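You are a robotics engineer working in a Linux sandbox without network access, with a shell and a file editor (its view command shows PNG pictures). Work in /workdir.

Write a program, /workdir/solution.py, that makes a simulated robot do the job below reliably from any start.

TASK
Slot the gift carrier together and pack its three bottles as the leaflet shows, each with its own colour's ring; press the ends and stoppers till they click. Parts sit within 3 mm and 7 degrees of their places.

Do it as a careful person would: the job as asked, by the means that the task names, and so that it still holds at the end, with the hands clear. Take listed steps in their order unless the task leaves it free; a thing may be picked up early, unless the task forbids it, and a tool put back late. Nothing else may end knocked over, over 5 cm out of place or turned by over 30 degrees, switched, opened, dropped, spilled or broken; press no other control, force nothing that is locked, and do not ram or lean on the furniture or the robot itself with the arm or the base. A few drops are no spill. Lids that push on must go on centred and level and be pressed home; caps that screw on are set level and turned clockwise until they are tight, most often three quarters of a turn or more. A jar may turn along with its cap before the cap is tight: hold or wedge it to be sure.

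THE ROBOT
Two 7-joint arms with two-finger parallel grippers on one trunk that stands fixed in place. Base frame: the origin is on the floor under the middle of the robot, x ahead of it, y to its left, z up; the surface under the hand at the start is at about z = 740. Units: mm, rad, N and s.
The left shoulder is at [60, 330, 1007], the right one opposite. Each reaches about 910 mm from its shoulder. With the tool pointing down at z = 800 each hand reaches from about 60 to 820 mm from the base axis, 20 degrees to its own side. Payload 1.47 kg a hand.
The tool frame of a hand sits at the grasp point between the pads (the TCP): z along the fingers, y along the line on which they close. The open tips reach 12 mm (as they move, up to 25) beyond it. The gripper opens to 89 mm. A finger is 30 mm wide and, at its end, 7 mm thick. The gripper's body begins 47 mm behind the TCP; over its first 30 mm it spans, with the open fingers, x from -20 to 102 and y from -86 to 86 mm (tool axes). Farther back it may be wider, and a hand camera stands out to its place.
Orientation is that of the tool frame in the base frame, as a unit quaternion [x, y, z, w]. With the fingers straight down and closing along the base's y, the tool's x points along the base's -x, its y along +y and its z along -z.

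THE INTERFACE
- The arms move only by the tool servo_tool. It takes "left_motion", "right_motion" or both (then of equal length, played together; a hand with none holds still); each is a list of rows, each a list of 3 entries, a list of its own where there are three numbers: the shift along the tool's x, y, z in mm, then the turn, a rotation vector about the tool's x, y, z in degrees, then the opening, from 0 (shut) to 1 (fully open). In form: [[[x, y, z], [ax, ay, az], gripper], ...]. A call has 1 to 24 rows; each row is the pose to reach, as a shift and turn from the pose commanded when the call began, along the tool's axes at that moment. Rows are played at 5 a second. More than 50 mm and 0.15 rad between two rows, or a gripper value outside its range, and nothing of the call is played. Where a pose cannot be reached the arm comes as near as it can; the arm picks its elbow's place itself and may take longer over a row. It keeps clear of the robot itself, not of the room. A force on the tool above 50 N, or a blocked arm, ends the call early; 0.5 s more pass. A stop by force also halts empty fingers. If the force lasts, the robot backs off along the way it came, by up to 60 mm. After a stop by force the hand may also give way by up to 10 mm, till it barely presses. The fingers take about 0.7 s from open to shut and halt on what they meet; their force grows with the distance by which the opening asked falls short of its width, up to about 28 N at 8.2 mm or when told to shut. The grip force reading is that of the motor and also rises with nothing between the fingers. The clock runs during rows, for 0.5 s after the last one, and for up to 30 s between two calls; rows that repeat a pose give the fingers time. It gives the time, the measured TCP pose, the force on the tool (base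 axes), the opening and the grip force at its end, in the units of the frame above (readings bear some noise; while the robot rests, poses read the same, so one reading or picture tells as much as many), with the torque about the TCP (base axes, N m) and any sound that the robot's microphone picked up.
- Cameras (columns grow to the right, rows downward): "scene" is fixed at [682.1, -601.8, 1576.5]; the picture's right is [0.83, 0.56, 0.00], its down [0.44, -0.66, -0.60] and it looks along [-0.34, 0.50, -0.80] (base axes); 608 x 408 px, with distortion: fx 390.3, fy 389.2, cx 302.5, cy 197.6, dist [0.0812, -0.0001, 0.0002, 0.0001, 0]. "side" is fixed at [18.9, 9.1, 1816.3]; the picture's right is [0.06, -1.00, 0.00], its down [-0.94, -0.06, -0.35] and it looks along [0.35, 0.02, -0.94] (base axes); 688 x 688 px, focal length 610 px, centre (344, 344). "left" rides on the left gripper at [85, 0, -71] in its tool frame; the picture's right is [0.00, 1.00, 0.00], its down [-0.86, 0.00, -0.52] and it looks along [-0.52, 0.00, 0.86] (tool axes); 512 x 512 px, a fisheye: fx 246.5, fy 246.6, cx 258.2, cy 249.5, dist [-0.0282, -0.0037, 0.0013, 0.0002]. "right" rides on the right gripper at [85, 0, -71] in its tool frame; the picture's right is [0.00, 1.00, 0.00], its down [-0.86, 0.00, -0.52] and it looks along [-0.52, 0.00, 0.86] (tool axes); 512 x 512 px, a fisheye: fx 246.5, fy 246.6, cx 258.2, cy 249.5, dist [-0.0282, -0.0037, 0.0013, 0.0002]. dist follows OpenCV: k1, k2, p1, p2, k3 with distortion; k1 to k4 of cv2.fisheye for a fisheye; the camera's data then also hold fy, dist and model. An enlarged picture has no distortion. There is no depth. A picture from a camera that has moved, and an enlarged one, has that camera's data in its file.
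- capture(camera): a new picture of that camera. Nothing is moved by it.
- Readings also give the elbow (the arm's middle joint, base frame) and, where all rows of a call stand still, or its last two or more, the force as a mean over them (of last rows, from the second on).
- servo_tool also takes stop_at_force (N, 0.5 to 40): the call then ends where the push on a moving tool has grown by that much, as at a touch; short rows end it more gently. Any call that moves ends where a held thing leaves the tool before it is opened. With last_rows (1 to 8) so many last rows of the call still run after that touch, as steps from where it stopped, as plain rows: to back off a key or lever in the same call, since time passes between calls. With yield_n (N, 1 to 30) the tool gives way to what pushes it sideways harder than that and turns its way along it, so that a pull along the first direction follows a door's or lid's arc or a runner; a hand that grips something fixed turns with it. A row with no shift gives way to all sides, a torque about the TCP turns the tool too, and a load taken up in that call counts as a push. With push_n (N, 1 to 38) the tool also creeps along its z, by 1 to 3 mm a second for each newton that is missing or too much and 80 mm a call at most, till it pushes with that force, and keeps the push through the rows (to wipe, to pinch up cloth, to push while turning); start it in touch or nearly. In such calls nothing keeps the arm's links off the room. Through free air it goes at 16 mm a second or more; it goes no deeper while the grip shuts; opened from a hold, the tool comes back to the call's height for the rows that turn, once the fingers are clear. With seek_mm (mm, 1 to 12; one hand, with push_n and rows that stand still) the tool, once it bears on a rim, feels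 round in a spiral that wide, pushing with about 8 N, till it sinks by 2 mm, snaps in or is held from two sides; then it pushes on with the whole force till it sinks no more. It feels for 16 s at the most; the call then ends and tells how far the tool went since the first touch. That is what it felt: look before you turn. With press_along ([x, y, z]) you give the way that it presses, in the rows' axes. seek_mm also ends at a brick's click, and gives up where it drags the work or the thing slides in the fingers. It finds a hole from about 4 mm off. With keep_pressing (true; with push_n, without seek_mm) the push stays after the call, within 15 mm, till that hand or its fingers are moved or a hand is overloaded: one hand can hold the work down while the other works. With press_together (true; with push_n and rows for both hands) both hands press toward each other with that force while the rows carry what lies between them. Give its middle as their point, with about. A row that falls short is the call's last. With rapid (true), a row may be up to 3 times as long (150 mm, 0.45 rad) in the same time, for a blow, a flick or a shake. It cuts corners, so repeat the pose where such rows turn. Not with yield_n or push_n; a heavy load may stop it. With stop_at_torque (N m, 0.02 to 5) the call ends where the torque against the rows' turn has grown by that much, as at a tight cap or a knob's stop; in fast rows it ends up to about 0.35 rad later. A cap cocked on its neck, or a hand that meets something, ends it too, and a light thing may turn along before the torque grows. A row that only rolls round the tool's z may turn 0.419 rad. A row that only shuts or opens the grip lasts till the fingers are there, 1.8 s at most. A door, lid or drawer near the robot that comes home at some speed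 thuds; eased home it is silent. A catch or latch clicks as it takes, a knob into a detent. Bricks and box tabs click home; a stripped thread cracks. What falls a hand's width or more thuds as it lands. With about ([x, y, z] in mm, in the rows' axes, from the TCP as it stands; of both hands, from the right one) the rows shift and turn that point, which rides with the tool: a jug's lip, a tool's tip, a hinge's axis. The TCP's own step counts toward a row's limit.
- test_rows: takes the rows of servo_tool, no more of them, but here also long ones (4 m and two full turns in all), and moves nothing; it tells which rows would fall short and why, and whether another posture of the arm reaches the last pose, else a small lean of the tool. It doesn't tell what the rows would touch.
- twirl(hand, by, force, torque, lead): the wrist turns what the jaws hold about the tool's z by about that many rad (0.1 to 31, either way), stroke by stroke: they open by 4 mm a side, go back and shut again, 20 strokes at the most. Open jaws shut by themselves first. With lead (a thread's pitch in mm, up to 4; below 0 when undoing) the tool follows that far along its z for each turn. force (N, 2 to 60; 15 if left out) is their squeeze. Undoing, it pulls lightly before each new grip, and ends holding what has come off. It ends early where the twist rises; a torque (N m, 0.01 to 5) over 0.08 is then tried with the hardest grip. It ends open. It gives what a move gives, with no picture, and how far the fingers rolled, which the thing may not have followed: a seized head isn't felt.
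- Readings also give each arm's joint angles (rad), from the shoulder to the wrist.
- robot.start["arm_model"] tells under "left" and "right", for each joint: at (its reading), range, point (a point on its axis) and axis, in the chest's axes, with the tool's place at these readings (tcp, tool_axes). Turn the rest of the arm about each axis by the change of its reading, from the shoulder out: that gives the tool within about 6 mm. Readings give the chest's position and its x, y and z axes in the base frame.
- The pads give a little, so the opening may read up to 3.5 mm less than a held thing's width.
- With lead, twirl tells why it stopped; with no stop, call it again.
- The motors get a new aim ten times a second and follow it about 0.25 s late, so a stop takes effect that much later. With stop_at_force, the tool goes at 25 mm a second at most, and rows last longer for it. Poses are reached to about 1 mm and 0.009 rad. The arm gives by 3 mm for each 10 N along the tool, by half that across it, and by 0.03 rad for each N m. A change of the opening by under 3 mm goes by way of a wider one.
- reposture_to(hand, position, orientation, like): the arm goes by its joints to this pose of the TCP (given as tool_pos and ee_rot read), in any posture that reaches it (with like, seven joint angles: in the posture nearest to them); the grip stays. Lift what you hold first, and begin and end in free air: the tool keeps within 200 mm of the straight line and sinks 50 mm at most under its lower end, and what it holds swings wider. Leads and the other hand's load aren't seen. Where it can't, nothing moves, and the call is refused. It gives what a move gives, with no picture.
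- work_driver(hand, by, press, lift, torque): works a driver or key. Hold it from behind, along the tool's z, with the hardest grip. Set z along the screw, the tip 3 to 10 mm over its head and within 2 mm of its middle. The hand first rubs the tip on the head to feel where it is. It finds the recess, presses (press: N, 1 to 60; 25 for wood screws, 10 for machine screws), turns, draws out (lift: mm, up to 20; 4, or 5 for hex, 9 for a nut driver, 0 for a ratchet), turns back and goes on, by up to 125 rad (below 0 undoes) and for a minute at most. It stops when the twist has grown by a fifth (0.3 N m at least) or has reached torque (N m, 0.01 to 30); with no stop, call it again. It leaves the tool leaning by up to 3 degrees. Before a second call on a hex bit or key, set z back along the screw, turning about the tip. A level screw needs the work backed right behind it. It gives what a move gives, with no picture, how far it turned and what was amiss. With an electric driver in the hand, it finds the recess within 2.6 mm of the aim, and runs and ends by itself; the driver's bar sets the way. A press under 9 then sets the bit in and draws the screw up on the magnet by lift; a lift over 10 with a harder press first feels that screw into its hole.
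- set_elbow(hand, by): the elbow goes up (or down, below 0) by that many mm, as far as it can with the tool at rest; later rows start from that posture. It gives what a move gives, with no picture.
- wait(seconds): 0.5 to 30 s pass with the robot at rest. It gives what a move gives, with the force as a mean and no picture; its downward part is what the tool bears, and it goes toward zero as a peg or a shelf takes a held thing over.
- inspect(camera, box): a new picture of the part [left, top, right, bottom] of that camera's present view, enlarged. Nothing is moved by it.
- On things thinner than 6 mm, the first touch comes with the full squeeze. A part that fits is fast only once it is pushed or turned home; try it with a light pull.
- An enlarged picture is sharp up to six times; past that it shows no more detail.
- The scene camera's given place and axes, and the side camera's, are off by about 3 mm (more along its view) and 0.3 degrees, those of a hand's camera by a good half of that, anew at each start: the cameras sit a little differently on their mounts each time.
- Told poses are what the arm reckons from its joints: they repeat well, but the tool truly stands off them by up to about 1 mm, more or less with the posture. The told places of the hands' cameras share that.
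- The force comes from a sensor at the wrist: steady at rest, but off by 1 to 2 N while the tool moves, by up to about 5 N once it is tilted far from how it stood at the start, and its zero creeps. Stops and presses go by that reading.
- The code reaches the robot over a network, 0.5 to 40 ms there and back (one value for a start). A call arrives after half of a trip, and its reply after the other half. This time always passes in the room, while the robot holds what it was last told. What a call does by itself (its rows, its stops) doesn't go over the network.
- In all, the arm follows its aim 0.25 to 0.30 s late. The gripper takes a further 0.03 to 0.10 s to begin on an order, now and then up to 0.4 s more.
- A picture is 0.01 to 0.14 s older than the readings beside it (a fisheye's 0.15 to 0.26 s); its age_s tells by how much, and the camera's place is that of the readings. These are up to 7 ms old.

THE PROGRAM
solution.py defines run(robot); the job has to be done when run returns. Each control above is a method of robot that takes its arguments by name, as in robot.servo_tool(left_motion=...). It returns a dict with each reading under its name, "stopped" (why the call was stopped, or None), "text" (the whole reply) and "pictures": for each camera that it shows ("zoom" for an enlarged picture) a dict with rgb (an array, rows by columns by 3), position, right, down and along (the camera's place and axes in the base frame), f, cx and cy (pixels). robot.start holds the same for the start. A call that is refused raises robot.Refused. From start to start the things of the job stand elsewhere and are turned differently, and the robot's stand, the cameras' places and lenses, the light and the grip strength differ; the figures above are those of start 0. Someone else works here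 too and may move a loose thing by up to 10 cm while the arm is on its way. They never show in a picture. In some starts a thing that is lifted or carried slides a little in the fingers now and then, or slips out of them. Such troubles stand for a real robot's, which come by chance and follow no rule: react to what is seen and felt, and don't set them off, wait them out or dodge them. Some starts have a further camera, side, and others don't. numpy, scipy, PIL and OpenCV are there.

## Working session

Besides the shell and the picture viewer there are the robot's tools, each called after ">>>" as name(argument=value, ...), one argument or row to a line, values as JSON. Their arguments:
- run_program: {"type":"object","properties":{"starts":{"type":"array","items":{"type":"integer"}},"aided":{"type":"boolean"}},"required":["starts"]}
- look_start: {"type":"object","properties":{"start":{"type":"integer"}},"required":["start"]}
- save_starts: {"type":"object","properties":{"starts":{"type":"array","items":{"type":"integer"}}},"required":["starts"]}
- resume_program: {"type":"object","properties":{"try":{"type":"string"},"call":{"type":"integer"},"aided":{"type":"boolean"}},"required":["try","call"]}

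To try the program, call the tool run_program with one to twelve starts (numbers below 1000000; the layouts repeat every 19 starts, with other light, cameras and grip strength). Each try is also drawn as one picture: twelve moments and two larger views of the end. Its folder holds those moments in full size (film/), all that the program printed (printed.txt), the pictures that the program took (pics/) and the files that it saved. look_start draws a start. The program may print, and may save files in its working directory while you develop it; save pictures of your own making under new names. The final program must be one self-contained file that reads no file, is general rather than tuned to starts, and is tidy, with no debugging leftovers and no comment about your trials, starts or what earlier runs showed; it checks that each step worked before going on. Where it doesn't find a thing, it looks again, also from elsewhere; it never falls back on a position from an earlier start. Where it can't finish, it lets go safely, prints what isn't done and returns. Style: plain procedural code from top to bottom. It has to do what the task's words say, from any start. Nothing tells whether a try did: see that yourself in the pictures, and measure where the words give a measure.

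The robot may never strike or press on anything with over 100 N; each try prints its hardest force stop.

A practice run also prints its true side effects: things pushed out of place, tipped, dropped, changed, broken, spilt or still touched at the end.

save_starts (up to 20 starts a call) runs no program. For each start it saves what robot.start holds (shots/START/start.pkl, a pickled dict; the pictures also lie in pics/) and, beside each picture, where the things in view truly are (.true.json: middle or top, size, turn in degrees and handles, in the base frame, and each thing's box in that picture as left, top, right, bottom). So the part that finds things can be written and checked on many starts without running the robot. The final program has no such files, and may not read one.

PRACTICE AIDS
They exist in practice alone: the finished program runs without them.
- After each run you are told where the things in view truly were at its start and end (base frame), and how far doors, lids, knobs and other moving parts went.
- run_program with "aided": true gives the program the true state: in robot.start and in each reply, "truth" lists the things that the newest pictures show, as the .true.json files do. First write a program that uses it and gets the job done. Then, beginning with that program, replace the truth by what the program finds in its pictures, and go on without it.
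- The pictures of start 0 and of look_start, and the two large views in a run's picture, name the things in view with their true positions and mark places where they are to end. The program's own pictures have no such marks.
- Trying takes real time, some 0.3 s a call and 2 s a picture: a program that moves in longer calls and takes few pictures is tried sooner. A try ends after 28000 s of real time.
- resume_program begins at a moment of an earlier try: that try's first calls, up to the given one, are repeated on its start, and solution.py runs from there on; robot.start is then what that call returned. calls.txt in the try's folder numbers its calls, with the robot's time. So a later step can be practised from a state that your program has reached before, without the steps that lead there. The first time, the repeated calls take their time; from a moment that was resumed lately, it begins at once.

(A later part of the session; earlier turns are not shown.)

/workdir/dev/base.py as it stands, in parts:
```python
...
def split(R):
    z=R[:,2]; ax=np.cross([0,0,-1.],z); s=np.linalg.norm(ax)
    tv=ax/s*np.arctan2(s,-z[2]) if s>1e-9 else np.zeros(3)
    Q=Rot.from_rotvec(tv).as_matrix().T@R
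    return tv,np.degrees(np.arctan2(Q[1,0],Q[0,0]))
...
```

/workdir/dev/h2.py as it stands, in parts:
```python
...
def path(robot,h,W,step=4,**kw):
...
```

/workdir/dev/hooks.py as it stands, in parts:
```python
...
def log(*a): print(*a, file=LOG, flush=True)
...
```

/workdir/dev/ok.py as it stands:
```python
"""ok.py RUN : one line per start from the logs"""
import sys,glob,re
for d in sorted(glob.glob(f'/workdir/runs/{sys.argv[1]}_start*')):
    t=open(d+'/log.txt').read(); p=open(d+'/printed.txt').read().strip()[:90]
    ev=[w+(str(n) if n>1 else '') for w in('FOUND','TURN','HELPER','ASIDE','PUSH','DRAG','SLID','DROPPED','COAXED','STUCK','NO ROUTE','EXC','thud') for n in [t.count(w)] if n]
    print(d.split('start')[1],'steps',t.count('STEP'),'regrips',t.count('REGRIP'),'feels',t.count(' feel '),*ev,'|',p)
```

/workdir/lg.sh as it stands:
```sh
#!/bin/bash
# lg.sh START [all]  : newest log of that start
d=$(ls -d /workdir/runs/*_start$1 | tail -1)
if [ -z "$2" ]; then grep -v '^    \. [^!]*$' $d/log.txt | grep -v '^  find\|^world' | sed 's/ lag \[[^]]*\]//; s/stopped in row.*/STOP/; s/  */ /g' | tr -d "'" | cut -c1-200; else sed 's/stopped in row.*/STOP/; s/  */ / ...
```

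```bash
cd /workdir && python3 dev/ok.py 040; ./lg.sh 1 | grep -v "^ see\|^ feel\|^ held\|elbow" | cut -c1-190 | head -120
```

```text
1 steps 10 regrips 0 feels 7 FOUND21 HELPER2 ASIDE4 DRAG10 SLID2 DROPPED2 thud4 | Not done: divider, divider
11 steps 12 regrips 0 feels 6 FOUND11 HELPER5 ASIDE DRAG2 SLID2 DROPPED3 | Not done: divider
13 steps 9 regrips 0 feels 6 FOUND HELPER SLID2 DROPPED3 | 
19 steps 9 regrips 0 feels 8 FOUND2 ASIDE2 SLID2 DROPPED3 | 
2 steps 7 regrips 0 feels 6 FOUND4 ASIDE DRAG8 SLID2 DROPPED2 | Not done: divider
23 steps 9 regrips 0 feels 6 FOUND19 HELPER3 ASIDE2 DRAG11 SLID2 DROPPED3 | Not done: divider
25 steps 4 regrips 0 feels 3 FOUND DRAG8 SLID2 DROPPED thud | Not done: side, divider, divider
3 steps 9 regrips 0 feels 8 FOUND10 HELPER2 ASIDE3 DRAG16 SLID2 DROPPED3 | Not done: divider
7 steps 9 regrips 0 feels 10 FOUND4 HELPER2 ASIDE4 PUSH SLID2 DROPPED3 | 
table [ 350. 1040. -510. 725.] {left: array([4.69, 4.84, 4.99], dtype=float32), right: array([4.98, 5.11, 5.25], dtype=float32)}
 mount right [ 1.18 -0.71 -2.6 -0.01 0.08 0.02] (548.0,107.0,740.0,93.5) [1059, 832, 1060, 832, 1060, 832]
 mount left [ 0.71 0.16 2.29 -0.11 0.12 0.1 ] (548.0,106.8,740.0,93.6) [1060, 832, 1060, 832, 1060, 832]
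ASIDE bar (503.6,174.5,755.9,161.9) [ 474.46 -410.46 740. ] right tilt 0 at [-45. 0. 2.] turn 180 open 32.0 drop 0.0 cost 6.1
 . 181 r n11 force=2.5 [ 432.7 -391.9 767.6] F [ 0.2 0. -0.4] w 16.0 g 28.1 ! STOP
STEP light end [94.5 0. ] left tilt 0 at [ 0. 0. 174.] turn 0 open 17.0 drop 0.0 cost 7.7 337
 . 212 l n19 force=4 [543.3 187.9 955.5] F [-0.4 -0.1 0.1] w 8.8 g 28.2 ! STOP
 SLID 0.7
 . 222 l n5 force=16.0 [544.9 201.6 945.4] F [-0.3 -0.4 -0.1] w 8.8 g 27.9 ! heard: snap STOP
 home? 1.5 True
STEP light end [-94.5 0. ] left tilt 0 at [ 0. 0. 174.] turn 0 open 25.0 drop 0.0 cost 4.5 398
 . 250 l n19 force=4 [553.3 27. 954.2] F [-0.3 -0.4 0.2] w 8.8 g 28.1 ! STOP
 SLID -0.4
 . 260 l n5 force=16.0 [553.7 11.5 943.7] F [-3. 2.7 12.2] w 8.8 g 27.7 ! heard: snap
 home? 0.5 True
STEP light side [ 0. 31.] left tilt 0 at [-23. 0. 24.] turn 0 open 22.0 drop 0.0 cost 5.8 453
DROPPED side 13 [496. 298. 963.]
FOUND side [(472.0,309.7,769.2,71.8,L90.6)err [-0.3 -0. 5.9] tilt 87] truth [([427.0, 395.0, 771.0], -90.0, 0), ([496.0, 302.0, 763.0], -108.0, 87)]
 CARRIER [0.83 0.83 0.46 0.38 0.11 0.13 0.11] (547.6,106.9,740.0,93.6)
SNAG side (472.0,309.7,769.2,71.8,L90.6)
STEP light side [ 0. 31.] left tilt 0 at [-23. 0. 24.] turn 0 open 22.0 drop 0.0 cost 5.6 513
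LIFTED side err [ 0.5 0.1 11.2] 27.6
 . 338 l n13 force=11.0 [515.3 126.5 824.2] F [0. 0.6 0.7] w 6.0 g 26.8 ! STOP
 home? 1.2 False
 CHECK True
DRAG side (472.0,309.7,769.2,71.8,L90.6) (left, array([495.73, 301.95, 799.12]), array([ 0., 0., -1.]), array([-73.61, 42.5 , 0. ]))
 . 366 l n15 force=3 [496.3 301.9 792.8] F [-0.1 0. 0.4] w 0.0 g 22.4 ! STOP
FOUND side [(461.1,315.9,759.0,71.5,L82.8)err [-0.5 0.8 0.1] tilt 80] truth [([517.0, 104.0, 789.0], 94.0, 0), ([485.0, 307.0, 762.0], -108.0, 80)]
SNAG side (461.1,315.9,759.0,71.5,L82.8)
DRAG side (461.1,315.9,759.0,71.5,L82.8) (left, array([484.54, 307.82, 791.9 ]), array([ 0., 0., -1.]), array([-47.63, 27.5 , 0. ]))
 . 413 l n15 force=3 [484.8 308.9 791.1] F [-0.1 -0.2 0. ] w 0.0 g 22.8 ! STOP
FOUND side [(459.8,317.0,759.7,71.0,L83.0)err [0.2 0.7 0.8] tilt 80] truth [([517.0, 104.0, 789.0], 94.0, 0), ([483.0, 308.0, 762.0], -109.0, 80)]
SNAG side (459.8,317.0,759.7,71.0,L83.0)
DRAG side (459.8,317.0,759.7,71.0,L83.0) (left, array([483.19, 308.71, 792.57]), array([ 0., 0., -1.]), array([-47.63, 27.5 , 0. ]))
 . 460 l n15 force=3 [482.8 309. 790.6] F [-0.6 0.1 0.7] w 0.0 g 22.7 ! STOP
FOUND side [(452.4,319.0,759.4,70.1,L83.4)err [-0.3 0.3 0.3] tilt 80] truth [([517.0, 104.0, 789.0], 94.0, 0), ([476.0, 310.0, 762.0], -110.0, 80)]
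SNAG side (452.4,319.0,759.4,70.1,L83.4)
ASIDE side (452.4,319.0,759.4,70.1,L83.4) [ 693.45 -363.09 743. ] right tilt 0 at [-60. -0. 25.] turn 0 open 58.0 drop 0.0 cost 16.9
 . 526 r n10 force=2.5 [ 674.7 -425. 765.1] F [0.4 0.6 1. ] w 50.1 g 27.4 ! STOP
STEP light side [ 0. -31.] left tilt 0 at [-23. 0. 24.] turn 180 open 22.0 drop 0.0 cost 12.9 HELPER right tilt 0 at [-60. -0. 25.] turn 0 open 66.0 drop None cost 7.2 shown [390. 0. 945.] 7
FOUND side [(697.9,-361.0,743.0,47.9,L90.0)err [0.5 0.3 0. ] tilt 90] truth [([517.0, 104.0, 789.0], 94.0, 0), ([716.0, -378.0, 743.0], -132.0, 90)]
STEP light side [ 0. -31.] left tilt 0 at [-23. 0. 24.] turn 180 open 22.0 drop 0.0 cost 9.9 HELPER right tilt 0 at [-60. -2. 25.] turn 0 open 66.0 drop None cost 4.3 shown [390. 0. 945.] 80
 . 620 l n13 force=11.0 [577.5 131.7 813.7] F [-0.3 1.1 0.7] w 6.0 g 27.5 ! STOP
 home? -0.1 False
 CHECK True
STEP dark divider [31.25 0. ] left tilt 0 at [ 0. 0. 24.] turn 0 open 22.0 drop 0.0 cost 4.8 880
DROPPED divider 11 [ 584. 177. 1028.]
FOUND divider [(609.9,239.2,741.7,3.7)err [-1.1 0.2 1.7]] truth [([618.0, 399.0, 772.0], -91.0, 0), ([611.0, 239.0, 766.0], -87.0, 0)]
 CARRIER [0.79 0.8 0.51 0.5 0.17 0.15 0.15] (547.3,106.9,740.2,93.6)
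STEP dark divider [31.25 0. ] left tilt 0 at [ 0. 0. 24.] turn 0 open 22.0 drop 0.0 cost 4.6 916
 . 674 l n18 [ 576.2 169. 1019.6] F [-0.2 -1.2 -1.8] w 0.0 g 23.0 ! heard: thud STOP
FOUND divider [(611.0,223.8,740.0,1.3)err [ 0. -7.2 1. ] tilt 17, (610.9,238.5,741.1,1.3,L16.5)err [0.1 0.2 1. ] tilt 17] truth [([558.0, 236.0, 765.0], -68.0, 21), ([611.0, 231.0, 765.0], -
 CARRIER [0.8 0.8 0.51 0.49 0.16 0.15 0.16] (547.6,106.2,740.4,93.6)
DRAG divider (611.0,223.8,740.0,1.3) (left, array([637.44, 232.08, 818.93]), array([ 0. , 0.24, -0.97]), array([ 0., 85., 0.]))
 . 702 l n15 force=3 [638.4 233. 817.7] F [ 0.4 -0.1 0.4] w 0.0 g 22.4 ! STOP
FOUND divider [] truth [([550.0, 267.0, 754.0], -91.0, 65), ([610.0, 252.0, 753.0], -80.0, 65)]
FOUND divider [(614.1,229.7,743.0,-170.1,L64.0)err [0. 0.7 1.4] tilt 65] truth [([550.0, 267.0, 754.0], -91.0, 65), ([610.0, 252.0, 753.0], -80.0, 65)]
FOUND divider [] truth [([550.0, 267.0, 754.0], -91.0, 65), ([610.0, 252.0, 753.0], -80.0, 65)]
FOUND divider [(551.5,244.5,744.1,-177.2,L64.1)err [-0. 0.8 1.5] tilt 65] truth [([550.0, 267.0, 754.0], -91.0, 65), ([610.0, 252.0, 753.0], -80.0, 65)]
DRAG divider (614.1,229.7,743.0,-170.1,L64.0) (left, array([610.05, 252.66, 790.29]), array([ 0., 0., -1.]), array([30., 0., 0.]))
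 . 832 l n15 force=3 [609.6 253.4 784.8] F [ 0.3 -0.8 1. ] w 0.0 g 22.6 ! STOP
FOUND divider [(639.1,227.0,744.0,-173.4,L64.8)err [-0.3 0.4 2.1] tilt 66] truth [([578.0, 267.0, 755.0], -91.0, 66), ([637.0, 250.0, 753.0], -83.0, 66)]
SNAG divider (547.9,244.0,744.5,-179.1,L64.8)
SNAG divider (639.1,227.0,744.0,-173.4,L64.8)
DRAG divider (547.9,244.0,744.5,-179.1,L64.8) (left, array([547.13, 267.56, 790.85]), array([ 0., 0., -1.]), array([-55., 0., 0.]))
 . 857 l n15 force=3 [547.7 268. 781.4] F [0.3 0. 1.3] w 0.0 g 20.2 ! STOP
FOUND divider [(541.9,240.8,743.2,-178.1,L67.3)err [-0. 0.8 0.2] tilt 68] truth [([541.0, 264.0, 753.0], -91.0, 68), ([604.0, 245.0, 752.0], -91.0, 68)]
SNAG divider (638.4,223.1,741.2,-175.8,L66.6)
SNAG divider (541.9,240.8,743.2,-178.1,L67.3)
DRAG divider (638.4,223.1,741.2,-175.8,L66.6) (left, array([636.98, 246.95, 786.28]), array([ 0., 0., -1.]), array([ 57.5 , -99.59, 0. ]))
 . 884 l n15 force=3 [637.3 247. 782.2] F [ 0.4 -0.5 0.9] w 0.0 g 22.7 ! STOP
FOUND divider [(603.3,221.9,743.9,178.4,L68.6)err [0.2 1.1 1.4] tilt 69] truth [([541.0, 263.0, 753.0], -91.0, 69), ([604.0, 245.0, 752.0], -89.0, 69)]
DRAG divider (603.3,221.9,743.9,178.4,L68.6) (left, array([604.17, 246.09, 787.48]), array([ 0., 0., -1.]), array([30., 0., 0.]))
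 . 913 l n15 force=3 [604.7 247.3 786.2] F [0.3 0. 0.9] w 0.0 g 22.2 ! STOP
FOUND divider [(608.6,221.6,744.8,178.1,L69.7)err [-0.2 0.9 0.8] tilt 70] truth [([546.0, 262.0, 753.0], -91.0, 70), ([610.0, 245.0, 753.0], -88.0, 70)]
ASIDE divider (608.6,221.6,744.8,178.1,L69.7) [416.83 171.45 743. ] left tilt 0 at [-16. -0. 26.] turn 0 open 68.0 drop 0.0 cost 11.6
 . 937 l n4 [628. 235.4 778.6] F [ 0. -0.3 0.9] w 0.0 g 19.7 ! STOP
FOUND divider [(609.3,216.8,744.0,178.4,L70.3)err [0.2 1.2 0.8] tilt 71] truth [([546.0, 261.0, 752.0], -90.0, 71), ([610.0, 240.0, 752.0], -89.0, 71)]
ASIDE divider (609.3,216.8,744.0,178.4,L70.3) [416.83 171.45 743. ] left tilt 0 at [-36. -0. 26.] turn 0 open 68.0 drop 0.0 cost 8.7
LIFTED divider err [-2.6 -2.5 10.2] tilt 67 26.8
 . 968 l n23 [423.7 203.1 951.6] F [-0.5 0. 0.7] w 0.0 g 15.4 ! heard: thud STOP
FOUND stopper [(449.4,3.7,740.3), (404.1,60.7,739.3)] truth []
FOUND divider [(472.4,4.3,740.0,125.7)err [ -73.6 -256.7 14. ] tilt 71] truth [([546.0, 261.0, 752.0], -91.0, 71), ([363.0, 250.0, 743.0], -151.0, 90)]
SNAG divider (548.0,236.9,741.2,-175.5,L70.0)
SNAG divider (472.4,4.3,740.0,125.7)
SNAG divider (548.0,236.9,741.2,-175.5,L70.0)
SNAG divider (472.4,4.3,740.0,125.7)
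SNAG divider (548.0,236.9,741.2,-175.5,L70.0)
SNAG divider (472.4,4.3,740.0,125.7)
SNAG divider (548.0,236.9,741.2,-175.5,L70.0)
SNAG divider (472.4,4.3,740.0,125.7)
SNAG divider (548.0,236.9,741.2,-175.5,L70.0)
SNAG divider (472.4,4.3,740.0,125.7)
SNAG divider (548.0,236.9,741.2,-175.5,L70.0)
SNAG divider (472.4,4.3,740.0,125.7)
DRAG divider (548.0,236.9,741.2,-175.5,L70.0) (left, array([544.67, 260.51, 787.5 ]), array([-0.39, -0.23, -0.89]), array([-55., 0., 0.]))
 . 1019 l n15 force=3 [545.7 260.8 785.3] F [ 0.1 -0.6 0.7] w 0.0 g 22.4 ! STOP
FOUND divider [(492.1,120.4,740.4,125.8)err [ -28.9 -133.6 16.4] tilt 75] truth [([521.0, 254.0, 750.0], -91.0, 75), ([363.0, 250.0, 743.0], -151.0, 90)]
DRAG divider (472.4,4.3,740.0,125.7) (right, array([472.35, 4.26, 816.26]), array([ 0., 0., -1.]), array([-57.5 , 99.59, 0. ]))
 . 1056 r n15 force=3 [472.8 4.8 838.6] F [0.1 0.1 0.9] w 0.0 g 22.8 ! STOP
FOUND divider [(401.6,116.6,743.7,125.8)err [ 38.6 -133.4 26.7] tilt 90] truth [([521.0, 254.0, 750.0], -91.0, 75), ([363.0, 250.0, 743.0], -151.0, 90)]
STEP dark divider [31.25 0. ] right tilt 0 at [ 0. 0. 24.] turn 0 open 22.0 drop 0.0 cost 6.8 1444
 . 1097 r n7 [409.9 133.5 911.8] F [0.4 0.6 1.2] w 22.4 g 0.2 ! stops so far: 1, the hardest at 71 N STOP
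 . 1102 r n23 [ 339.6 -446.5 1140.6] F [0.6 0.6 0.6] w 22.4 g 0.0 ! stops so far: 1, the hardest at 71 N
 . 1105 l n11 [ 474.3 180.8 1105.6] F [0.4 0.6 0.3] w 88.8 g 0.1 ! stops so far: 1, the hardest at 71 N
 . 1108 l n7 [ 384.2 60.5 1105.2] F [0.4 0.6 0.2] w 88.8 g 0.0 ! stops so far: 1, the hardest at 71 N
FOUND divider [(431.8,81.6,740.0,125.1)err [ 68.8 -168.4 23. ] tilt 90] truth [([521.0, 254.0, 750.0], -91.0, 75), ([363.0, 250.0, 743.0], -151.0, 90)]
STEP dark divider [31.25 0. ] right tilt 0 at [ 0. 0. 24.] turn 0 open 14.0 drop 0.0 cost 12.4 1467
 . 1118 l n13 [ 339.7 430.1 1130.3] F [ 0.4 -0.4 -0.2] w 88.8 g 0.0 ! stops so far: 1, the hardest at 71 N
 . 1123 r n21 [432.2 81.1 939.9] F [0.6 0.3 0.6] w 13.7 g 0.1 ! stops so far: 1, the hardest at 71 N
 . 1125 r n7 [430.5 78.9 832.4] F [ 0.2 -0.6 0.5] w 13.7 g 0.0 ! stops so far: 1, the hardest at 71 N
 . 1128 r n7 force=7 [429.5 79.8 789.5] F [-1.2 -0.3 1.8] w 13.7 g 0.1 ! stops so far: 1, the hardest at 71 N
 . 1130 r n4 [430.2 79.9 789.3] F [0.8 1.4 2. ] w 6.4 g 27.6 ! stops so far: 1, the hardest at 71 N
 . 1131 r n7 force=20 [430.4 79.4 817. ] F [ 0. 0.2 -0.1] w 6.0 g 26.9 ! stops so far: 1, the hardest at 71 N
LIFTED divider err [ 66.8 -170.1 51. ] tilt 90 26.9
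 . 1137 r n24 [546.6 105.7 962.9] F [-0.5 0.1 -0.4] w 6.0 g 27.5 ! stops so far: 1, the hardest at 71 N
 . 1138 r n1 [546.6 105.6 962.9] F [-1. -0.1 -0.4] w 6.0 g 27.3 ! stops so far: 1, the hardest at 71 N
 . 1144 r n20 [430. 84.5 968.7] F [-1.8 6.2 6. ] w 6.0 g 27.5 ! heard: thud stops so far: 1, the hardest at 71 N
 . 1146 r n24 force=8 [430.2 86.8 954.1] F [-0.3 1.4 1.1] w 6.0 g 27.0 ! stops so far: 1, the hardest at 71 N STOP
 . 1147 r n6 [393.6 143.9 965.1] F [ 0.5 -1.3 -1.2] w 6.0 g 27.1 ! stops so far: 1, the hardest at 71 N
```

View /workdir/runs/040_start1/film.png

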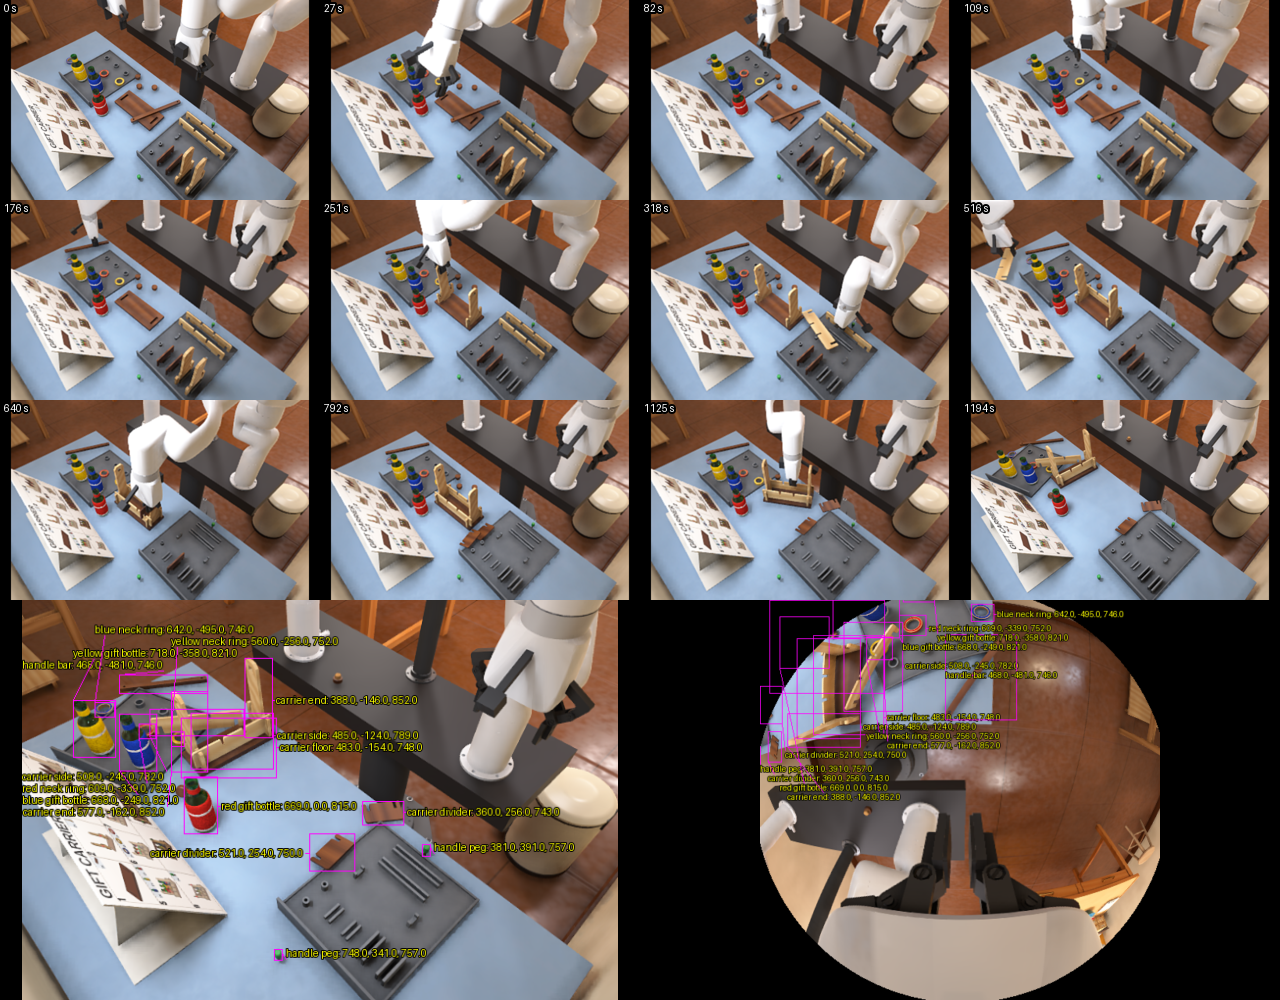

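```bash
cd /workdir && ./lg.sh 1 all | awk '$2>=925 && $2<=975 && $1=="."' | cut -c1-170; for s in 2 11 25; do echo "=== $s"; ./lg.sh $s | grep -v "^ see\|^ feel\|^ held\|elbow\|SNAG\|SLID\|home?\|CHECK" | sed -n '/DROPPED/,$p' | grep -v "force=" | cut -c1-175 | head -32; done
```

```text
 . 931 l n11 [627.6 226.9 946.5] lag [ 0.1 0.3 1.1 -0. -0.1 -0.1] F [ 0.3 -0.2 -0.1] w 68.0 g 0.0
 . 934 l n8 [626.2 227.3 800.1] lag [ 0.3 -0.3 0.1 -0.1 0. -0.2] F [ 0.5 -0.2 0.1] w 68.0 g 0.0
 . 936 l n6 force=7 [625.6 238.5 772.9] lag [ 0.5 -0.5 0.5 -0.1 -0.1 -0.1] F [0.3 0.2 0.3] w 68.0 g 0.1
 . 937 l n4 [628. 235.4 778.6] lag [ 2.7 0.4 -6. -0.2 0.4 -0.1] F [ 0. -0.3 0.9] w 0.0 g 19.7 ! STOP
 . 939 l n4 [628.1 236.1 778.4] lag [ 0.1 -0.6 0.4 0. -0. 0. ] F [ 0.3 -0.1 0.2] w 68.4 g 0.1
 . 940 l n3 [625.7 227.8 802.4] lag [-0.4 -0.7 0.1 0.1 -0.1 0. ] F [ 0.4 -0.3 0. ] w 68.4 g 0.2
 . 944 l n15 [ 646.8 307.1 1105.2] lag [-0.3 -1.1 -0.2 -0. 0.1 0.1] F [0.4 0.5 0.2] w 88.4 g 0.0
 . 946 l n8 [ 538.3 186.2 1105.3] lag [-0.4 -0.2 -0.4 -0. 0.1 0.1] F [0.3 0.5 0.3] w 88.4 g 0.1
 . 955 l n10 [647.1 223. 947. ] lag [-0.1 -0.4 0.1 0.1 0.1 -0.2] F [0.2 0. 0.3] w 68.4 g 0.0
 . 957 l n8 [645.9 222.3 799.1] lag [-0.1 -0. -0. 0.1 0.2 -0.1] F [0.4 0.1 0.1] w 68.4 g 0.1
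 . 959 l n5 force=7 [645.7 233. 772. ] lag [ 0.2 -0.5 -0. -0. -0.1 0. ] F [0.4 0. 0.5] w 68.4 g 0.2
 . 961 l n4 [645.7 232.9 772.2] lag [ 0.2 -0.5 -0.3 -0. -0.1 0. ] F [0.5 0.1 0.4] w 52.0 g 28.4
 . 963 l n7 force=20 [645.8 224.1 797.7] lag [ 0. -0.3 0.8 0.1 -0. 0.3] F [ 0.5 1.5 -0.3] w 52.0 g 26.8
 . 968 l n23 [423.7 203.1 951.6] lag [-4.8 34. -4. 3.4 0.2 13.4] F [-0.5 0. 0.7] w 0.0 g 15.4 ! heard: thud STOP
 . 970 l n7 force=10 [425.1 203.1 991.9] lag [ 0.3 1.4 -0.4 -0.1 0.1 -0. ] F [ 0.1 -0.2 0.3] w 0.0 g 15.3
 . 974 l n16 [ 474.8 227.9 1106.1] lag [ 1.3 -0.1 -0.3 -0.1 -0. 0.1] F [ 0.5 0.4 -0.1] w 88.8 g 0.1
=== 2
DROPPED side 9 [ 497. 194. 1026.]
FOUND side [(492.4,226.3,768.9,92.1,L11.8)err [-0.8 0.4 0.3] tilt 12] truth [([427.0, 295.0, 771.0], -90.0, 0), ([493.0, 231.0, 793.0], -88.0, 12)]
 CARRIER [0.82 0.82 0.41 0.36 0.16 0.16 0.12] (529.6,30.3,740.3,91.6)
ASIDE side (492.4,226.3,768.9,92.1,L11.8) [684.31 -18.32 740. ] right tilt 27 at [-3. 0. 24.] turn 0 open 22.0 drop 0.0 cost 12.2
STEP light side [ 0. 31.] left tilt 0 at [-23. 0. 24.] turn 180 open 22.0 drop 0.0 cost 5.6 505
STEP light side [ 0. -31.] right tilt 0 at [-23. 0. 24.] turn 0 open 22.0 drop 0.0 cost 7.1 552
STEP dark divider [31.25 0. ] left tilt 0 at [ 0. 0. 24.] turn 0 open 22.0 drop 0.0 cost 5.8 592
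DROPPED divider 27 [549. 60. 971.]
FOUND divider [(678.8,-313.5,799.9,135.6,L106.6)err [ 153.5 -353.8 33.5] tilt 90] truth [([528.0, 65.0, 759.0], -4.0, 90), ([625.0, 253.0, 772.0], -90.0, 0)]
 CARRIER [0.77 0.77 0.48 0.5 0.19 0.16 0.12] (529.1,30.2,740.5,91.6)
STEP dark divider [31.25 0. ] left tilt 0 at [ 0. 0. 24.] turn 0 open 22.0 drop 0.0 cost 5.6 651
DRAG divider (678.8,-313.5,799.9,135.6,L106.6) (right, array([ 676.26, -265.52, 859.04]), array([ 0., 0., -1.]), array([-42.5 , 73.61, 0. ]))
FOUND divider [] truth [([528.0, 65.0, 759.0], -160.0, 90), ([529.0, 62.0, 800.0], 92.0, 0)]
FOUND divider [(814.2,167.4,784.0,176.0,L122.9)err [282.5 123.9 10.9] tilt 90] truth [([528.0, 65.0, 759.0], -160.0, 90), ([529.0, 62.0, 800.0], 92.0, 0)]
DRAG divider (814.2,167.4,784.0,176.0,L122.9) None
DRAG divider (814.2,167.4,784.0,176.0,L122.9) None
DRAG divider (814.2,167.4,784.0,176.0,L122.9) None
DRAG divider (814.2,167.4,784.0,176.0,L122.9) None
DRAG divider (814.2,167.4,784.0,176.0,L122.9) None
DRAG divider (814.2,167.4,784.0,176.0,L122.9) None
DRAG divider (814.2,167.4,784.0,176.0,L122.9) None
END 778.6385562419891
=== 11
DROPPED side 12 [392. 265. 962.]
FOUND side [(397.4,263.5,768.0,-117.6,L97.1)err [-0.5 0.2 -0.1] tilt 99] truth [([320.0, 349.0, 771.0], -92.0, 4), ([376.0, 275.0, 765.0], -118.0, 99)]
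 CARRIER [0.86 0.86 0.42 0.52 0.14 0.12 0.17] (443.8,64.1,740.0,90.1)
STEP light side [ 0. 31.] left tilt 0 at [-23. 0. 24.] turn 180 open 22.0 drop 0.0 cost 6.0 471
STEP light side [ 0. -31.] right tilt 0 at [-23. 0. 24.] turn 180 open 22.0 drop 0.0 cost 12.0 HELPER left tilt 0 at [-60. -2. 25.] turn 0 open 66.0 drop None cost 4.6 shown [
STEP dark divider [31.25 0. ] left tilt 0 at [ 0. 0. 24.] turn 0 open 22.0 drop 0.0 cost 4.6 605
DROPPED divider 12 [ 478. 127. 1028.]
FOUND divider [(515.1,181.6,743.1,177.0,L67.7)err [-0.5 -0.4 1. ] tilt 69] truth [([517.0, 206.0, 752.0], -92.0, 69), ([515.0, 299.0, 772.0], -92.0, 0)]
 CARRIER [0.83 0.83 0.59 0.62 0.31 0.43 0.25] (444.0,63.4,740.1,90.0)
STEP dark divider [31.25 0. ] left tilt 0 at [ 0. 0. 24.] turn 0 open 22.0 drop 0.0 cost 4.3 655
ASIDE divider (515.1,181.6,743.1,177.0,L67.7) [ 393.93 -244.66 749. ] right tilt 0 at [-16. -0. 26.] turn 0 open 68.0 drop 0.0 cost 10.8
FOUND divider [(516.9,181.0,743.3,178.0,L69.9)err [-1.1 0.4 1.2] tilt 71] truth [([519.0, 205.0, 751.0], -92.0, 71), ([444.0, 95.0, 800.0], -90.0, 0)]
STEP dark divider [-31.25 0. ] left tilt 14 at [ 0. 0. 24.] turn 180 open 22.0 drop 0.0 cost 21.0 HELPER right tilt 0 at [-36. -0. 26.] turn 0 open 68.0 drop None cost 8.8 sho
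DRAG divider (519.1,179.0,739.5,178.4,L71.1) (left, array([546.4 , 202.91, 780.82]), array([ 0., 0., -1.]), array([-30., 0., 0.]))
FOUND divider [(507.5,178.4,743.4,178.6,L71.5)err [0.2 0. 1.7] tilt 72] truth [([508.0, 203.0, 750.0], -92.0, 72), ([444.0, 96.0, 800.0], -90.0, 0)]
STEP dark divider [-31.25 0. ] left tilt 14 at [ 0. 0. 24.] turn 180 open 22.0 drop 0.0 cost 21.8 HELPER right tilt 0 at [-36. -0. 26.] turn 0 open 68.0 drop None cost 9.5 sho
FOUND divider [(507.4,179.6,744.0,178.5,L71.4)err [0.3 0.2 1.3] tilt 72] truth [([508.0, 204.0, 751.0], -91.0, 72), ([444.0, 96.0, 800.0], -90.0, 0)]
STEP dark divider [-31.25 0. ] left tilt -14 at [ 0. 0. 24.] turn 0 open 22.0 drop 0.0 cost 23.4 HELPER right tilt 0 at [-36. -0. 26.] turn 0 open 68.0 drop None cost 9.7 show
 . 635 r n4 [545.6 196.3 777. ] F [-0.1 -0.6 0.7] w 0.0 g 18.7 ! STOP
FOUND divider [(508.2,179.8,743.6,178.9,L70.7)err [-0.2 0.3 2.2] tilt 72] truth [([509.0, 204.0, 750.0], -91.0, 72), ([444.0, 96.0, 800.0], -90.0, 0)]
STEP dark divider [-31.25 0. ] left tilt -14 at [ 0. 0. 24.] turn 0 open 22.0 drop 0.0 cost 22.4 HELPER right tilt 0 at [-36. -0. 26.] turn 0 open 68.0 drop None cost 8.7 show
DROPPED divider 20 [428. 34. 976.]
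FOUND divider [(584.3,-285.1,788.2,85.8,L27.1)err [ 130. -324.2 52.4] tilt 90] truth [([444.0, 45.0, 759.0], -176.0, 90), ([445.0, 95.0, 800.0], -90.0, 0)]
 CARRIER [0.81 0.82 0.48 0.37 0.32 0.25 0.27] (444.7,63.6,739.8,89.5)
STEP dark divider [-31.25 0. ] right tilt 14 at [ 0. 0. 24.] turn 180 open 14.0 drop 0.0 cost 13.8 993
FOUND divider [] truth [([444.0, 45.0, 759.0], -176.0, 90), ([445.0, 95.0, 800.0], -90.0, 0)]
FOUND divider [] truth [([444.0, 45.0, 759.0], -176.0, 90), ([445.0, 95.0, 800.0], -90.0, 0)]
FOUND divider [] truth [([444.0, 45.0, 759.0], -176.0, 90), ([445.0, 95.0, 800.0], -90.0, 0)]
FOUND divider [(720.8,227.3,790.6,171.0,L125.1)err [271. 153. -24.3]] truth [([444.0, 45.0, 759.0], -176.0, 90), ([445.0, 95.0, 800.0], -90.0, 0)]
DRAG divider (720.8,227.3,790.6,171.0,L125.1) None
END 1117.8562881946564
=== 25
DROPPED side 8 [523. 218. 963.]
FOUND side [(531.9,196.4,772.2,-90.2,L117.9)err [-0.2 0.5 0.5] tilt 116] truth [([476.0, 195.0, 771.0], -90.0, 4), ([510.0, 196.0, 760.0], -90.0, 116)]
 CARRIER [0.83 0.83 0.51 0.52 0.16 0.17 0.08] (594.5,-95.2,740.1,90.2)
STEP light side [ 0. 31.] left tilt 0 at [-23. 0. 24.] turn 180 open 22.0 drop 0.0 cost 6.5 510
DRAG side (531.9,196.4,772.2,-90.2,L117.9) None
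DRAG side (531.9,196.4,772.2,-90.2,L117.9) None
DRAG side (531.9,196.4,772.2,-90.2,L117.9) None
DRAG side (531.9,196.4,772.2,-90.2,L117.9) None
DRAG side (531.9,196.4,772.2,-90.2,L117.9) None
DRAG side (531.9,196.4,772.2,-90.2,L117.9) None
DRAG side (531.9,196.4,772.2,-90.2,L117.9) None
DRAG side (531.9,196.4,772.2,-90.2,L117.9) None
END 596.6002876758575
```

```bash
cd /workdir && cat > dev/slips.py <<'EOF'
"""real slips out: time since grasp, place"""
import glob,re,os
for d in sorted(glob.glob('/workdir/runs/0*_start*')):
    if not os.path.exists(d+'/log.txt'): continue
    t=open(d+'/log.txt').read()
    if 'DROPPED' in t or 'TEST' in t: continue
    step=None; held=None
    for l in t.split('\n'):
        if l.startswith(('STEP','ASIDE')): step=' '.join(l.split()[:3])[:26]; held=None
        m=re.match(r'\s+\. (\d+) (\w) n(\d+)(.*?)\[([^\]]*)\] lag.* w ([\d.]+) g ([\d.]+)(.*)',l)
        if not m: continue
        tt,h,n,lim,pos,w,g,rest=m.groups(); w=float(w); g=float(g); p=[float(x) for x in pos.split()]
        if held and held[0]==h and w<1.5 and g>5:
            print(os.path.basename(d),step,'dt',int(tt)-held[1],'calls',held[3]+1,'from',[round(x) for x in held[2]],'at',[round(x) for x in p],lim.strip(),'thud' if 'thud' in rest else ''); held=None
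        elif not held and w>3 and g>15: held=[h,int(tt),p,0]
        elif held and held[0]==h and g<3: held=None
        elif held: held[3]+=1
EOF
python3 dev/slips.py; ls -d runs/0*_start* | wc -l
```

```text
026_start39 STEP dark divider dt 4 calls 2 from [624, 399, 794] at [624, 401, 963]  
026_start41 STEP red bottle dt 2 calls 1 from [797, -214, 893] at [797, -213, 921] force=20 
026_start45 STEP red bottle dt 4 calls 2 from [563, -257, 900] at [563, -257, 1070]  
028_start2 STEP yellow ring dt 5 calls 2 from [648, -376, 775] at [650, -295, 944]  
028_start39 STEP dark divider dt 2 calls 1 from [625, 399, 795] at [625, 399, 823] force=20 
028_start45 STEP dark divider dt 4 calls 2 from [588, 306, 795] at [589, 296, 965]  
028_start45 STEP dark divider dt 351 calls 295 from [589, 307, 796] at [697, 43, 843]  
028_start45 STEP dark divider dt 78 calls 56 from [682, -15, 789] at [683, -25, 972]  thud
028_start45 STEP red ring dt 6 calls 2 from [567, -462, 767] at [616, -196, 940]  thud
028_start48 STEP red ring dt 5 calls 2 from [446, -238, 774] at [476, 39, 1005]  thud
030_start100 STEP red ring dt 5 calls 2 from [490, -370, 774] at [509, -321, 942]  thud
030_start45 STEP red ring dt 6 calls 2 from [567, -462, 766] at [633, -199, 939]  thud
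030_start53 STEP blue ring dt 5 calls 2 from [580, -361, 768] at [582, -306, 943]  thud
030_start53 STEP blue ring dt 5 calls 2 from [580, -351, 768] at [574, -223, 941]  thud
032_start45 STEP light end dt 5 calls 2 from [676, 392, 943] at [549, 224, 1014]  
033_start114 STEP light side dt 5 calls 2 from [322, 344, 795] at [335, 284, 963]  thud
033_start121 STEP yellow ring dt 7 calls 2 from [728, -444, 765] at [701, -221, 941]  
036_start121 STEP light side dt 4 calls 2 from [514, 289, 794] at [516, 284, 962]  
036_start45 STEP dark stopper dt 6 calls 2 from [740, -119, 781] at [666, -80, 913]  thud
036_start48 STEP green peg dt 4 calls 2 from [645, 464, 787] at [643, 356, 963]  
038_start140 ASIDE bar (608.3,77.6,755. dt 9 calls 3 from [608, 78, 783] at [575, 488, 802]  thud
038_start140 STEP dark divider dt 6 calls 2 from [662, 250, 791] at [596, 61, 998]  thud
038_start142 STEP light side dt 2 calls 1 from [327, 268, 794] at [327, 268, 823] force=20 
038_start152 STEP blue ring dt 6 calls 2 from [602, -311, 766] at [510, -107, 941]  
038_start152 STEP dark bar dt 2 calls 1 from [586, -61, 770] at [586, -61, 799] force=20 
038_start152 STEP dark bar dt 2 calls 1 from [584, -57, 767] at [584, -57, 795] force=20 
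038_start152 STEP dark bar dt 4 calls 2 from [583, -56, 766] at [584, -57, 938]  
038_start153 STEP dark divider dt 5 calls 2 from [626, 353, 795] at [572, 150, 992]  thud
038_start155 STEP dark divider dt 4 calls 2 from [672, 367, 794] at [670, 356, 960]  
039_start121 STEP light end dt 4 calls 2 from [676, 342, 944] at [657, 270, 1040]  
039_start121 STEP dark bar dt 4 calls 2 from [545, 489, 767] at [551, 476, 943]  
039_start140 STEP dark divider dt 3 calls 2 from [663, 250, 795] at [663, 251, 964]  
039_start140 STEP yellow bottle dt 2 calls 1 from [680, -364, 901] at [680, -364, 929] force=20 
039_start145 STEP red bottle dt 2 calls 1 from [573, -385, 900] at [574, -385, 928] force=20 
039_start153 STEP dark divider dt 5 calls 2 from [626, 354, 794] at [585, 179, 1025]  
155
```

```bash
cd /workdir && for s in 3 23 7; do echo "=== $s"; ./lg.sh $s | grep -v "^ see\|^ feel\|^ held\|elbow\|SNAG\|SLID\|home?\|CHECK\|CARRIER" | sed -n '/DROPPED/,$p' | grep -v "force=[0-9.]* .*! STOP$" | sed 's/truth.*//; s/array//g' | cut -c1-150 | head -30; done
```

```text
=== 3
DROPPED side 29 [ 546. 111. 1027.]
FOUND peg [(430.0,121.5,746.5,L90.0)err [-1.1 -1.2 0.5] tilt 90] 
FOUND side [(551.2,103.9,764.5,-78.7,L107.6)err [-0.1 -0.2 1.9] tilt 104] 
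ASIDE side (551.2,103.9,764.5,-78.7,L107.6) [ 522.82 -512.59 743. ] right tilt 0 at [60. -2. 25.] turn 0 open 66.0 drop 0.0 cost 6.3
ASIDE bottle (696.2,82.6,740.7) [ 672.19 -201.97 746. ] right tilt 27 at [ 0. 0. 131.] turn 15 open 42.0 drop 0.0 cost 8.9
STEP light side [ 0. 31.] left tilt 0 at [-23. 0. 24.] turn 0 open 22.0 drop 0.0 cost 5.6 584
STEP light side [ 0. -31.] left tilt 0 at [-23. 0. 24.] turn 180 open 22.0 drop 0.0 cost 9.1 HELPER right tilt 0 at [-60. -2. 25.] turn 0 open 66.0 dr
FOUND side [(606.8,-516.5,743.0,-178.5,L90.0)err [1.1 0.5 0. ] tilt 90] 
STEP light side [ 0. -31.] left tilt 0 at [-23. 0. 24.] turn 0 open 22.0 drop 0.0 cost 10.5 HELPER right tilt 0 at [60. -2. 25.] turn 0 open 66.0 drop
STEP dark divider [31.25 0. ] left tilt 0 at [ 0. 0. 24.] turn 0 open 22.0 drop 0.0 cost 5.1 729
DROPPED divider 4 [677. 322. 936.]
STEP dark divider [31.25 0. ] left tilt 0 at [ 0. 0. 24.] turn 0 open 22.0 drop 0.0 cost 5.2 759
STEP dark divider [-31.25 0. ] left tilt 0 at [ 0. 0. 24.] turn 0 open 22.0 drop 0.0 cost 6.4 790
DROPPED divider 8 [657. 220. 970.]
FOUND divider [(662.4,251.1,760.7,3.9,L109.4)err [ 0.2 -0.4 0. ] tilt 107] 
DRAG divider (662.4,251.1,760.7,3.9,L109.4) (left, ([664.24, 230.52, 788.66]), ([-0. , -0.62, -0.79]), ([-115., 0., 0.]))
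FOUND divider [(618.1,240.4,757.4,-3.1,L105.7)err [-0.3 -0.6 1.4] tilt 104] 
DRAG divider (618.1,240.4,757.4,-3.1,L105.7) (left, ([643.14, 212.55, 785.81]), ([-0. , -0.45, -0.89]), ([30., 0., 0.]))
FOUND divider [(626.4,239.8,756.9,-2.9,L105.0)err [-0. -0.3 1.1] tilt 103] 
DRAG divider (626.4,239.8,756.9,-2.9,L105.0) (left, ([651.45, 211.95, 785.35]), ([-0. , -0.45, -0.89]), ([30., 0., 0.]))
FOUND divider [(630.2,238.8,756.2,-1.5,L104.1)err [-0.5 -0.4 0.8] tilt 103] 
DRAG divider (630.2,238.8,756.2,-1.5,L104.1) (left, ([655.94, 211.45, 784.76]), ([-0. , -0.45, -0.89]), ([30., 0., 0.]))
FOUND divider [(640.3,238.7,756.2,-2.9,L102.9)err [-0.2 -0.6 1.4] tilt 103] 
DRAG divider (640.3,238.7,756.2,-2.9,L102.9) (left, ([665.45, 212.18, 780.54]), ([ 0., 0., -1.]), ([30., 0., 0.]))
FOUND divider [(650.6,237.7,756.8,-2.1,L104.2)err [-0.5 -0.5 1.4] tilt 103] 
DRAG divider (650.6,237.7,756.8,-2.1,L104.2) (left, ([676.12, 211.6 , 781.31]), ([ 0., 0., -1.]), ([30., 0., 0.]))
FOUND divider [(658.9,238.2,755.6,-4.0,L103.0)err [-0. -0.1 0.7] tilt 103] 
DRAG divider (658.9,238.2,755.6,-4.0,L103.0) None
DRAG divider (658.9,238.2,755.6,-4.0,L103.0) None
DRAG divider (658.9,238.2,755.6,-4.0,L103.0) None
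=== 23
DROPPED side 21 [ 403. 184. 1027.]
FOUND side [(425.9,193.6,752.0,175.3,L23.1)err [ 0.2 0.8 -1. ] tilt 24] 
DRAG side (425.9,193.6,752.0,175.3,L23.1) (left, ([360.11, 192.72, 827.27]), ([-0.31, -0.53, -0.79]), ([47.63, 27.5 , 0. ]))
FOUND side [(425.8,202.4,752.9,-0.8,L42.5)err [0.6 0.6 0.3] tilt 43] 
FOUND bar [] 
FOUND bar [(601.4,-240.4,748.8,-89.9,L89.9)err [ 223.4 -431.5 2.8]] 
DRAG side (425.8,202.4,752.9,-0.8,L42.5) (left, ([358.37, 186.47, 816.33]), ([ 0., 0., -1.]), ([27.5 , 47.63, 0. ]))
FOUND side [(426.6,215.1,751.3,0.2,L71.8)err [-0.4 0.4 1.1] tilt 70] 
DRAG side (426.6,215.1,751.3,0.2,L71.8) (left, ([491.92, 195.02, 795.63]), ([ 0.31, -0.53, -0.79]), ([30., 0., 0.]))
FOUND side [(451.5,216.7,751.5,-0.1,L77.0)err [-0.5 0.3 0.2] tilt 80] 
DRAG side (451.5,216.7,751.5,-0.1,L77.0) (left, ([518.76, 192.23, 788.2 ]), ([ 0., 0., -1.]), ([30., 0., 0.]))
FOUND side [(451.9,217.2,753.4,-0.1,L81.6)err [-0.1 1.4 0. ] tilt 80] 
ASIDE side (451.9,217.2,753.4,-0.1,L81.6) [ 637.91 -275.37 743. ] right tilt 0 at [-88. -0. 25.] turn 0 open 66.0 drop 0.0 cost 19.9
 . 449 r n24 [ 364.2 201.1 1003.2] F [-0.2 0.2 -1.1] w 0.0 g 15.1 ! STOP
FOUND side [(446.4,229.3,754.4,-2.7,L84.2)err [0.2 0.5 0.9] tilt 84] 
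ASIDE side (446.4,229.3,754.4,-2.7,L84.2) [ 637.91 -275.37 743. ] right tilt 0 at [-88. -2. 25.] turn 0 open 58.0 drop 0.0 cost 15.3
STEP light side [ 0. 31.] left tilt 0 at [-23. 0. 24.] turn 0 open 22.0 drop 0.0 cost 5.9 793
STEP light side [ 0. -31.] left tilt 0 at [-23. 0. 24.] turn 180 open 22.0 drop 0.0 cost 13.4 HELPER right tilt 0 at [-60. -2. 25.] turn 0 open 58.0 d
LIFTED side err [ 1. 1. 28.4] tilt 90 18.0
FOUND bar [] 
FOUND bar [(371.8,191.4,740.8,0.5,L1.3)err [-0.2 0.2 0.8]] 
STEP light side [ 0. -31.] left tilt 0 at [-23. 0. 24.] turn 0 open 22.0 drop 0.0 cost 12.8 HELPER right tilt 0 at [60. -2. 25.] turn 0 open 66.0 drop
STEP dark divider [31.25 0. ] left tilt 0 at [ 0. 0. 24.] turn 0 open 22.0 drop 0.0 cost 4.6 964
DROPPED divider 10 [ 503. 194. 1016.]
FOUND divider [] 
FOUND divider [] 
FOUND divider [] 
FOUND divider [(541.1,198.1,750.3,-53.0,L87.8)err [0.5 0.4 0.3] tilt 88] 
STEP dark divider [31.25 0. ] left tilt 0 at [ 0. 0. 24.] turn 0 open 22.0 drop 0.0 cost 4.4 1128
STEP dark divider [-31.25 0. ] right tilt 14 at [ 0. 0. 24.] turn 0 open 22.0 drop 0.0 cost 23.8 HELPER left tilt 0 at [36. -0. 26.] turn 0 open 60.0 
=== 7
DROPPED side 20 [ 534. 141. 1026.]
FOUND side [(558.4,151.6,759.2,176.8,L86.7)err [ 0.6 0.5 -0.4] tilt 86] 
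STEP light side [ 0. 31.] left tilt 0 at [-23. 0. 24.] turn 0 open 22.0 drop 0.0 cost 5.6 604
STEP light side [ 0. -31.] left tilt 0 at [-23. 0. 24.] turn 0 open 22.0 drop 0.0 cost 16.0 HELPER right tilt 0 at [60. -0. 25.] turn 0 open 66.0 drop
STEP dark divider [31.25 0. ] left tilt 0 at [ 0. 0. 24.] turn 0 open 22.0 drop 0.0 cost 5.1 734
DROPPED divider 2 [662. 250. 879.]
FOUND divider [(654.7,248.8,746.0,172.9)err [-3.3 -0.2 0. ] tilt 4] 
STEP dark divider [31.25 0. ] left tilt 0 at [ 0. 0. 24.] turn 180 open 22.0 drop 0.0 cost 4.9 773
STEP dark divider [-31.25 0. ] left tilt 0 at [ 0. 0. 24.] turn 0 open 22.0 drop 0.0 cost 5.0 806
DROPPED divider 12 [ 607. 81. 1028.]
FOUND divider [(635.4,126.8,743.7,175.5,L72.3)err [0.2 1.5 0.6] tilt 74] 
ASIDE divider (635.4,126.8,743.7,175.5,L72.3) [556.23 307.94 749. ] left tilt 0 at [-36. -2. 26.] turn 0 open 68.0 drop 0.0 cost 9.7
 . 622 l n4 [674.4 143.6 779.4] F [-0.5 0.1 0.9] w 0.0 g 19.9 ! stops so far: 1, the hardest at 50 N STOP
 . 625 l n4 [675.3 145. 779.7] F [-0.5 0.8 -0.2] w 67.6 g 0.1 ! stops so far: 1, the hardest at 50 N
 . 626 l n2 [672. 134.7 798.8] F [-0.6 0.8 0. ] w 67.6 g 0.0 ! stops so far: 1, the hardest at 50 N
 . 630 l n15 [ 675.2 212.6 1105.8] F [0.2 1. 0.7] w 88.7 g 0.0 ! stops so far: 1, the hardest at 50 N
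 . 632 l n8 [ 538.8 92.2 1105. ] F [0.2 1.1 0.7] w 88.7 g 0.0 ! stops so far: 1, the hardest at 50 N
FOUND divider [(633.0,125.5,744.0,168.8,L74.8)err [1.1 1.1 0.8] tilt 75] 
ASIDE divider (633.0,125.5,744.0,168.8,L74.8) [556.23 307.94 749. ] left tilt 0 at [-36. -0. 26.] turn 0 open 68.0 drop 0.0 cost 12.3
 . 640 l n10 [671.5 130.4 944.8] F [-0.6 0.6 0.1] w 67.6 g 0.0 ! stops so far: 1, the hardest at 50 N
 . 643 l n8 [670.2 129.8 796.3] F [-0.4 0.6 -0.2] w 67.6 g 0.1 ! stops so far: 1, the hardest at 50 N
 . 645 l n5 force=7 [671.7 137.8 770.1] F [-0.5 0.8 0. ] w 67.6 g 0.0 ! stops so far: 1, the hardest at 50 N
 . 647 l n4 [671.3 137.5 771.2] F [-0.5 0.9 -0.1] w 52.1 g 28.1 ! stops so far: 1, the hardest at 50 N
 . 649 l n7 force=20 [670. 130. 797.8] F [-0.5 0.8 -0.1] w 52.1 g 28.3 ! stops so far: 1, the hardest at 50 N
 . 655 l n24 [574. 266.5 810.5] F [-0.2 -0.1 -0.1] w 52.1 g 27.8 ! stops so far: 1, the hardest at 50 N
 . 656 l n2 [574.4 267. 806.4] F [ 0. -0.2 -0.1] w 52.1 g 27.9 ! stops so far: 1, the hardest at 50 N
 . 657 l n3 force=8 [574.4 267. 806.4] F [-0.2 -0.2 -0.3] w 52.1 g 28.3 ! stops so far: 1, the hardest at 50 N
 . 658 l n3 [574.7 266. 784.7] F [ 0. -0.2 -0.1] w 52.1 g 27.0 ! stops so far: 1, the hardest at 50 N
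 . 659 l n2 [573.5 266.2 784.9] F [-0.3 -0.2 -0.3] w 52.1 g 28.1 ! stops so far: 1, the hardest at 50 N
 . 660 l n2 [574. 266.1 785.3] F [ 0. 0.4 -0.3] w 52.1 g 28.0 ! stops so far: 1, the hardest at 50 N
```

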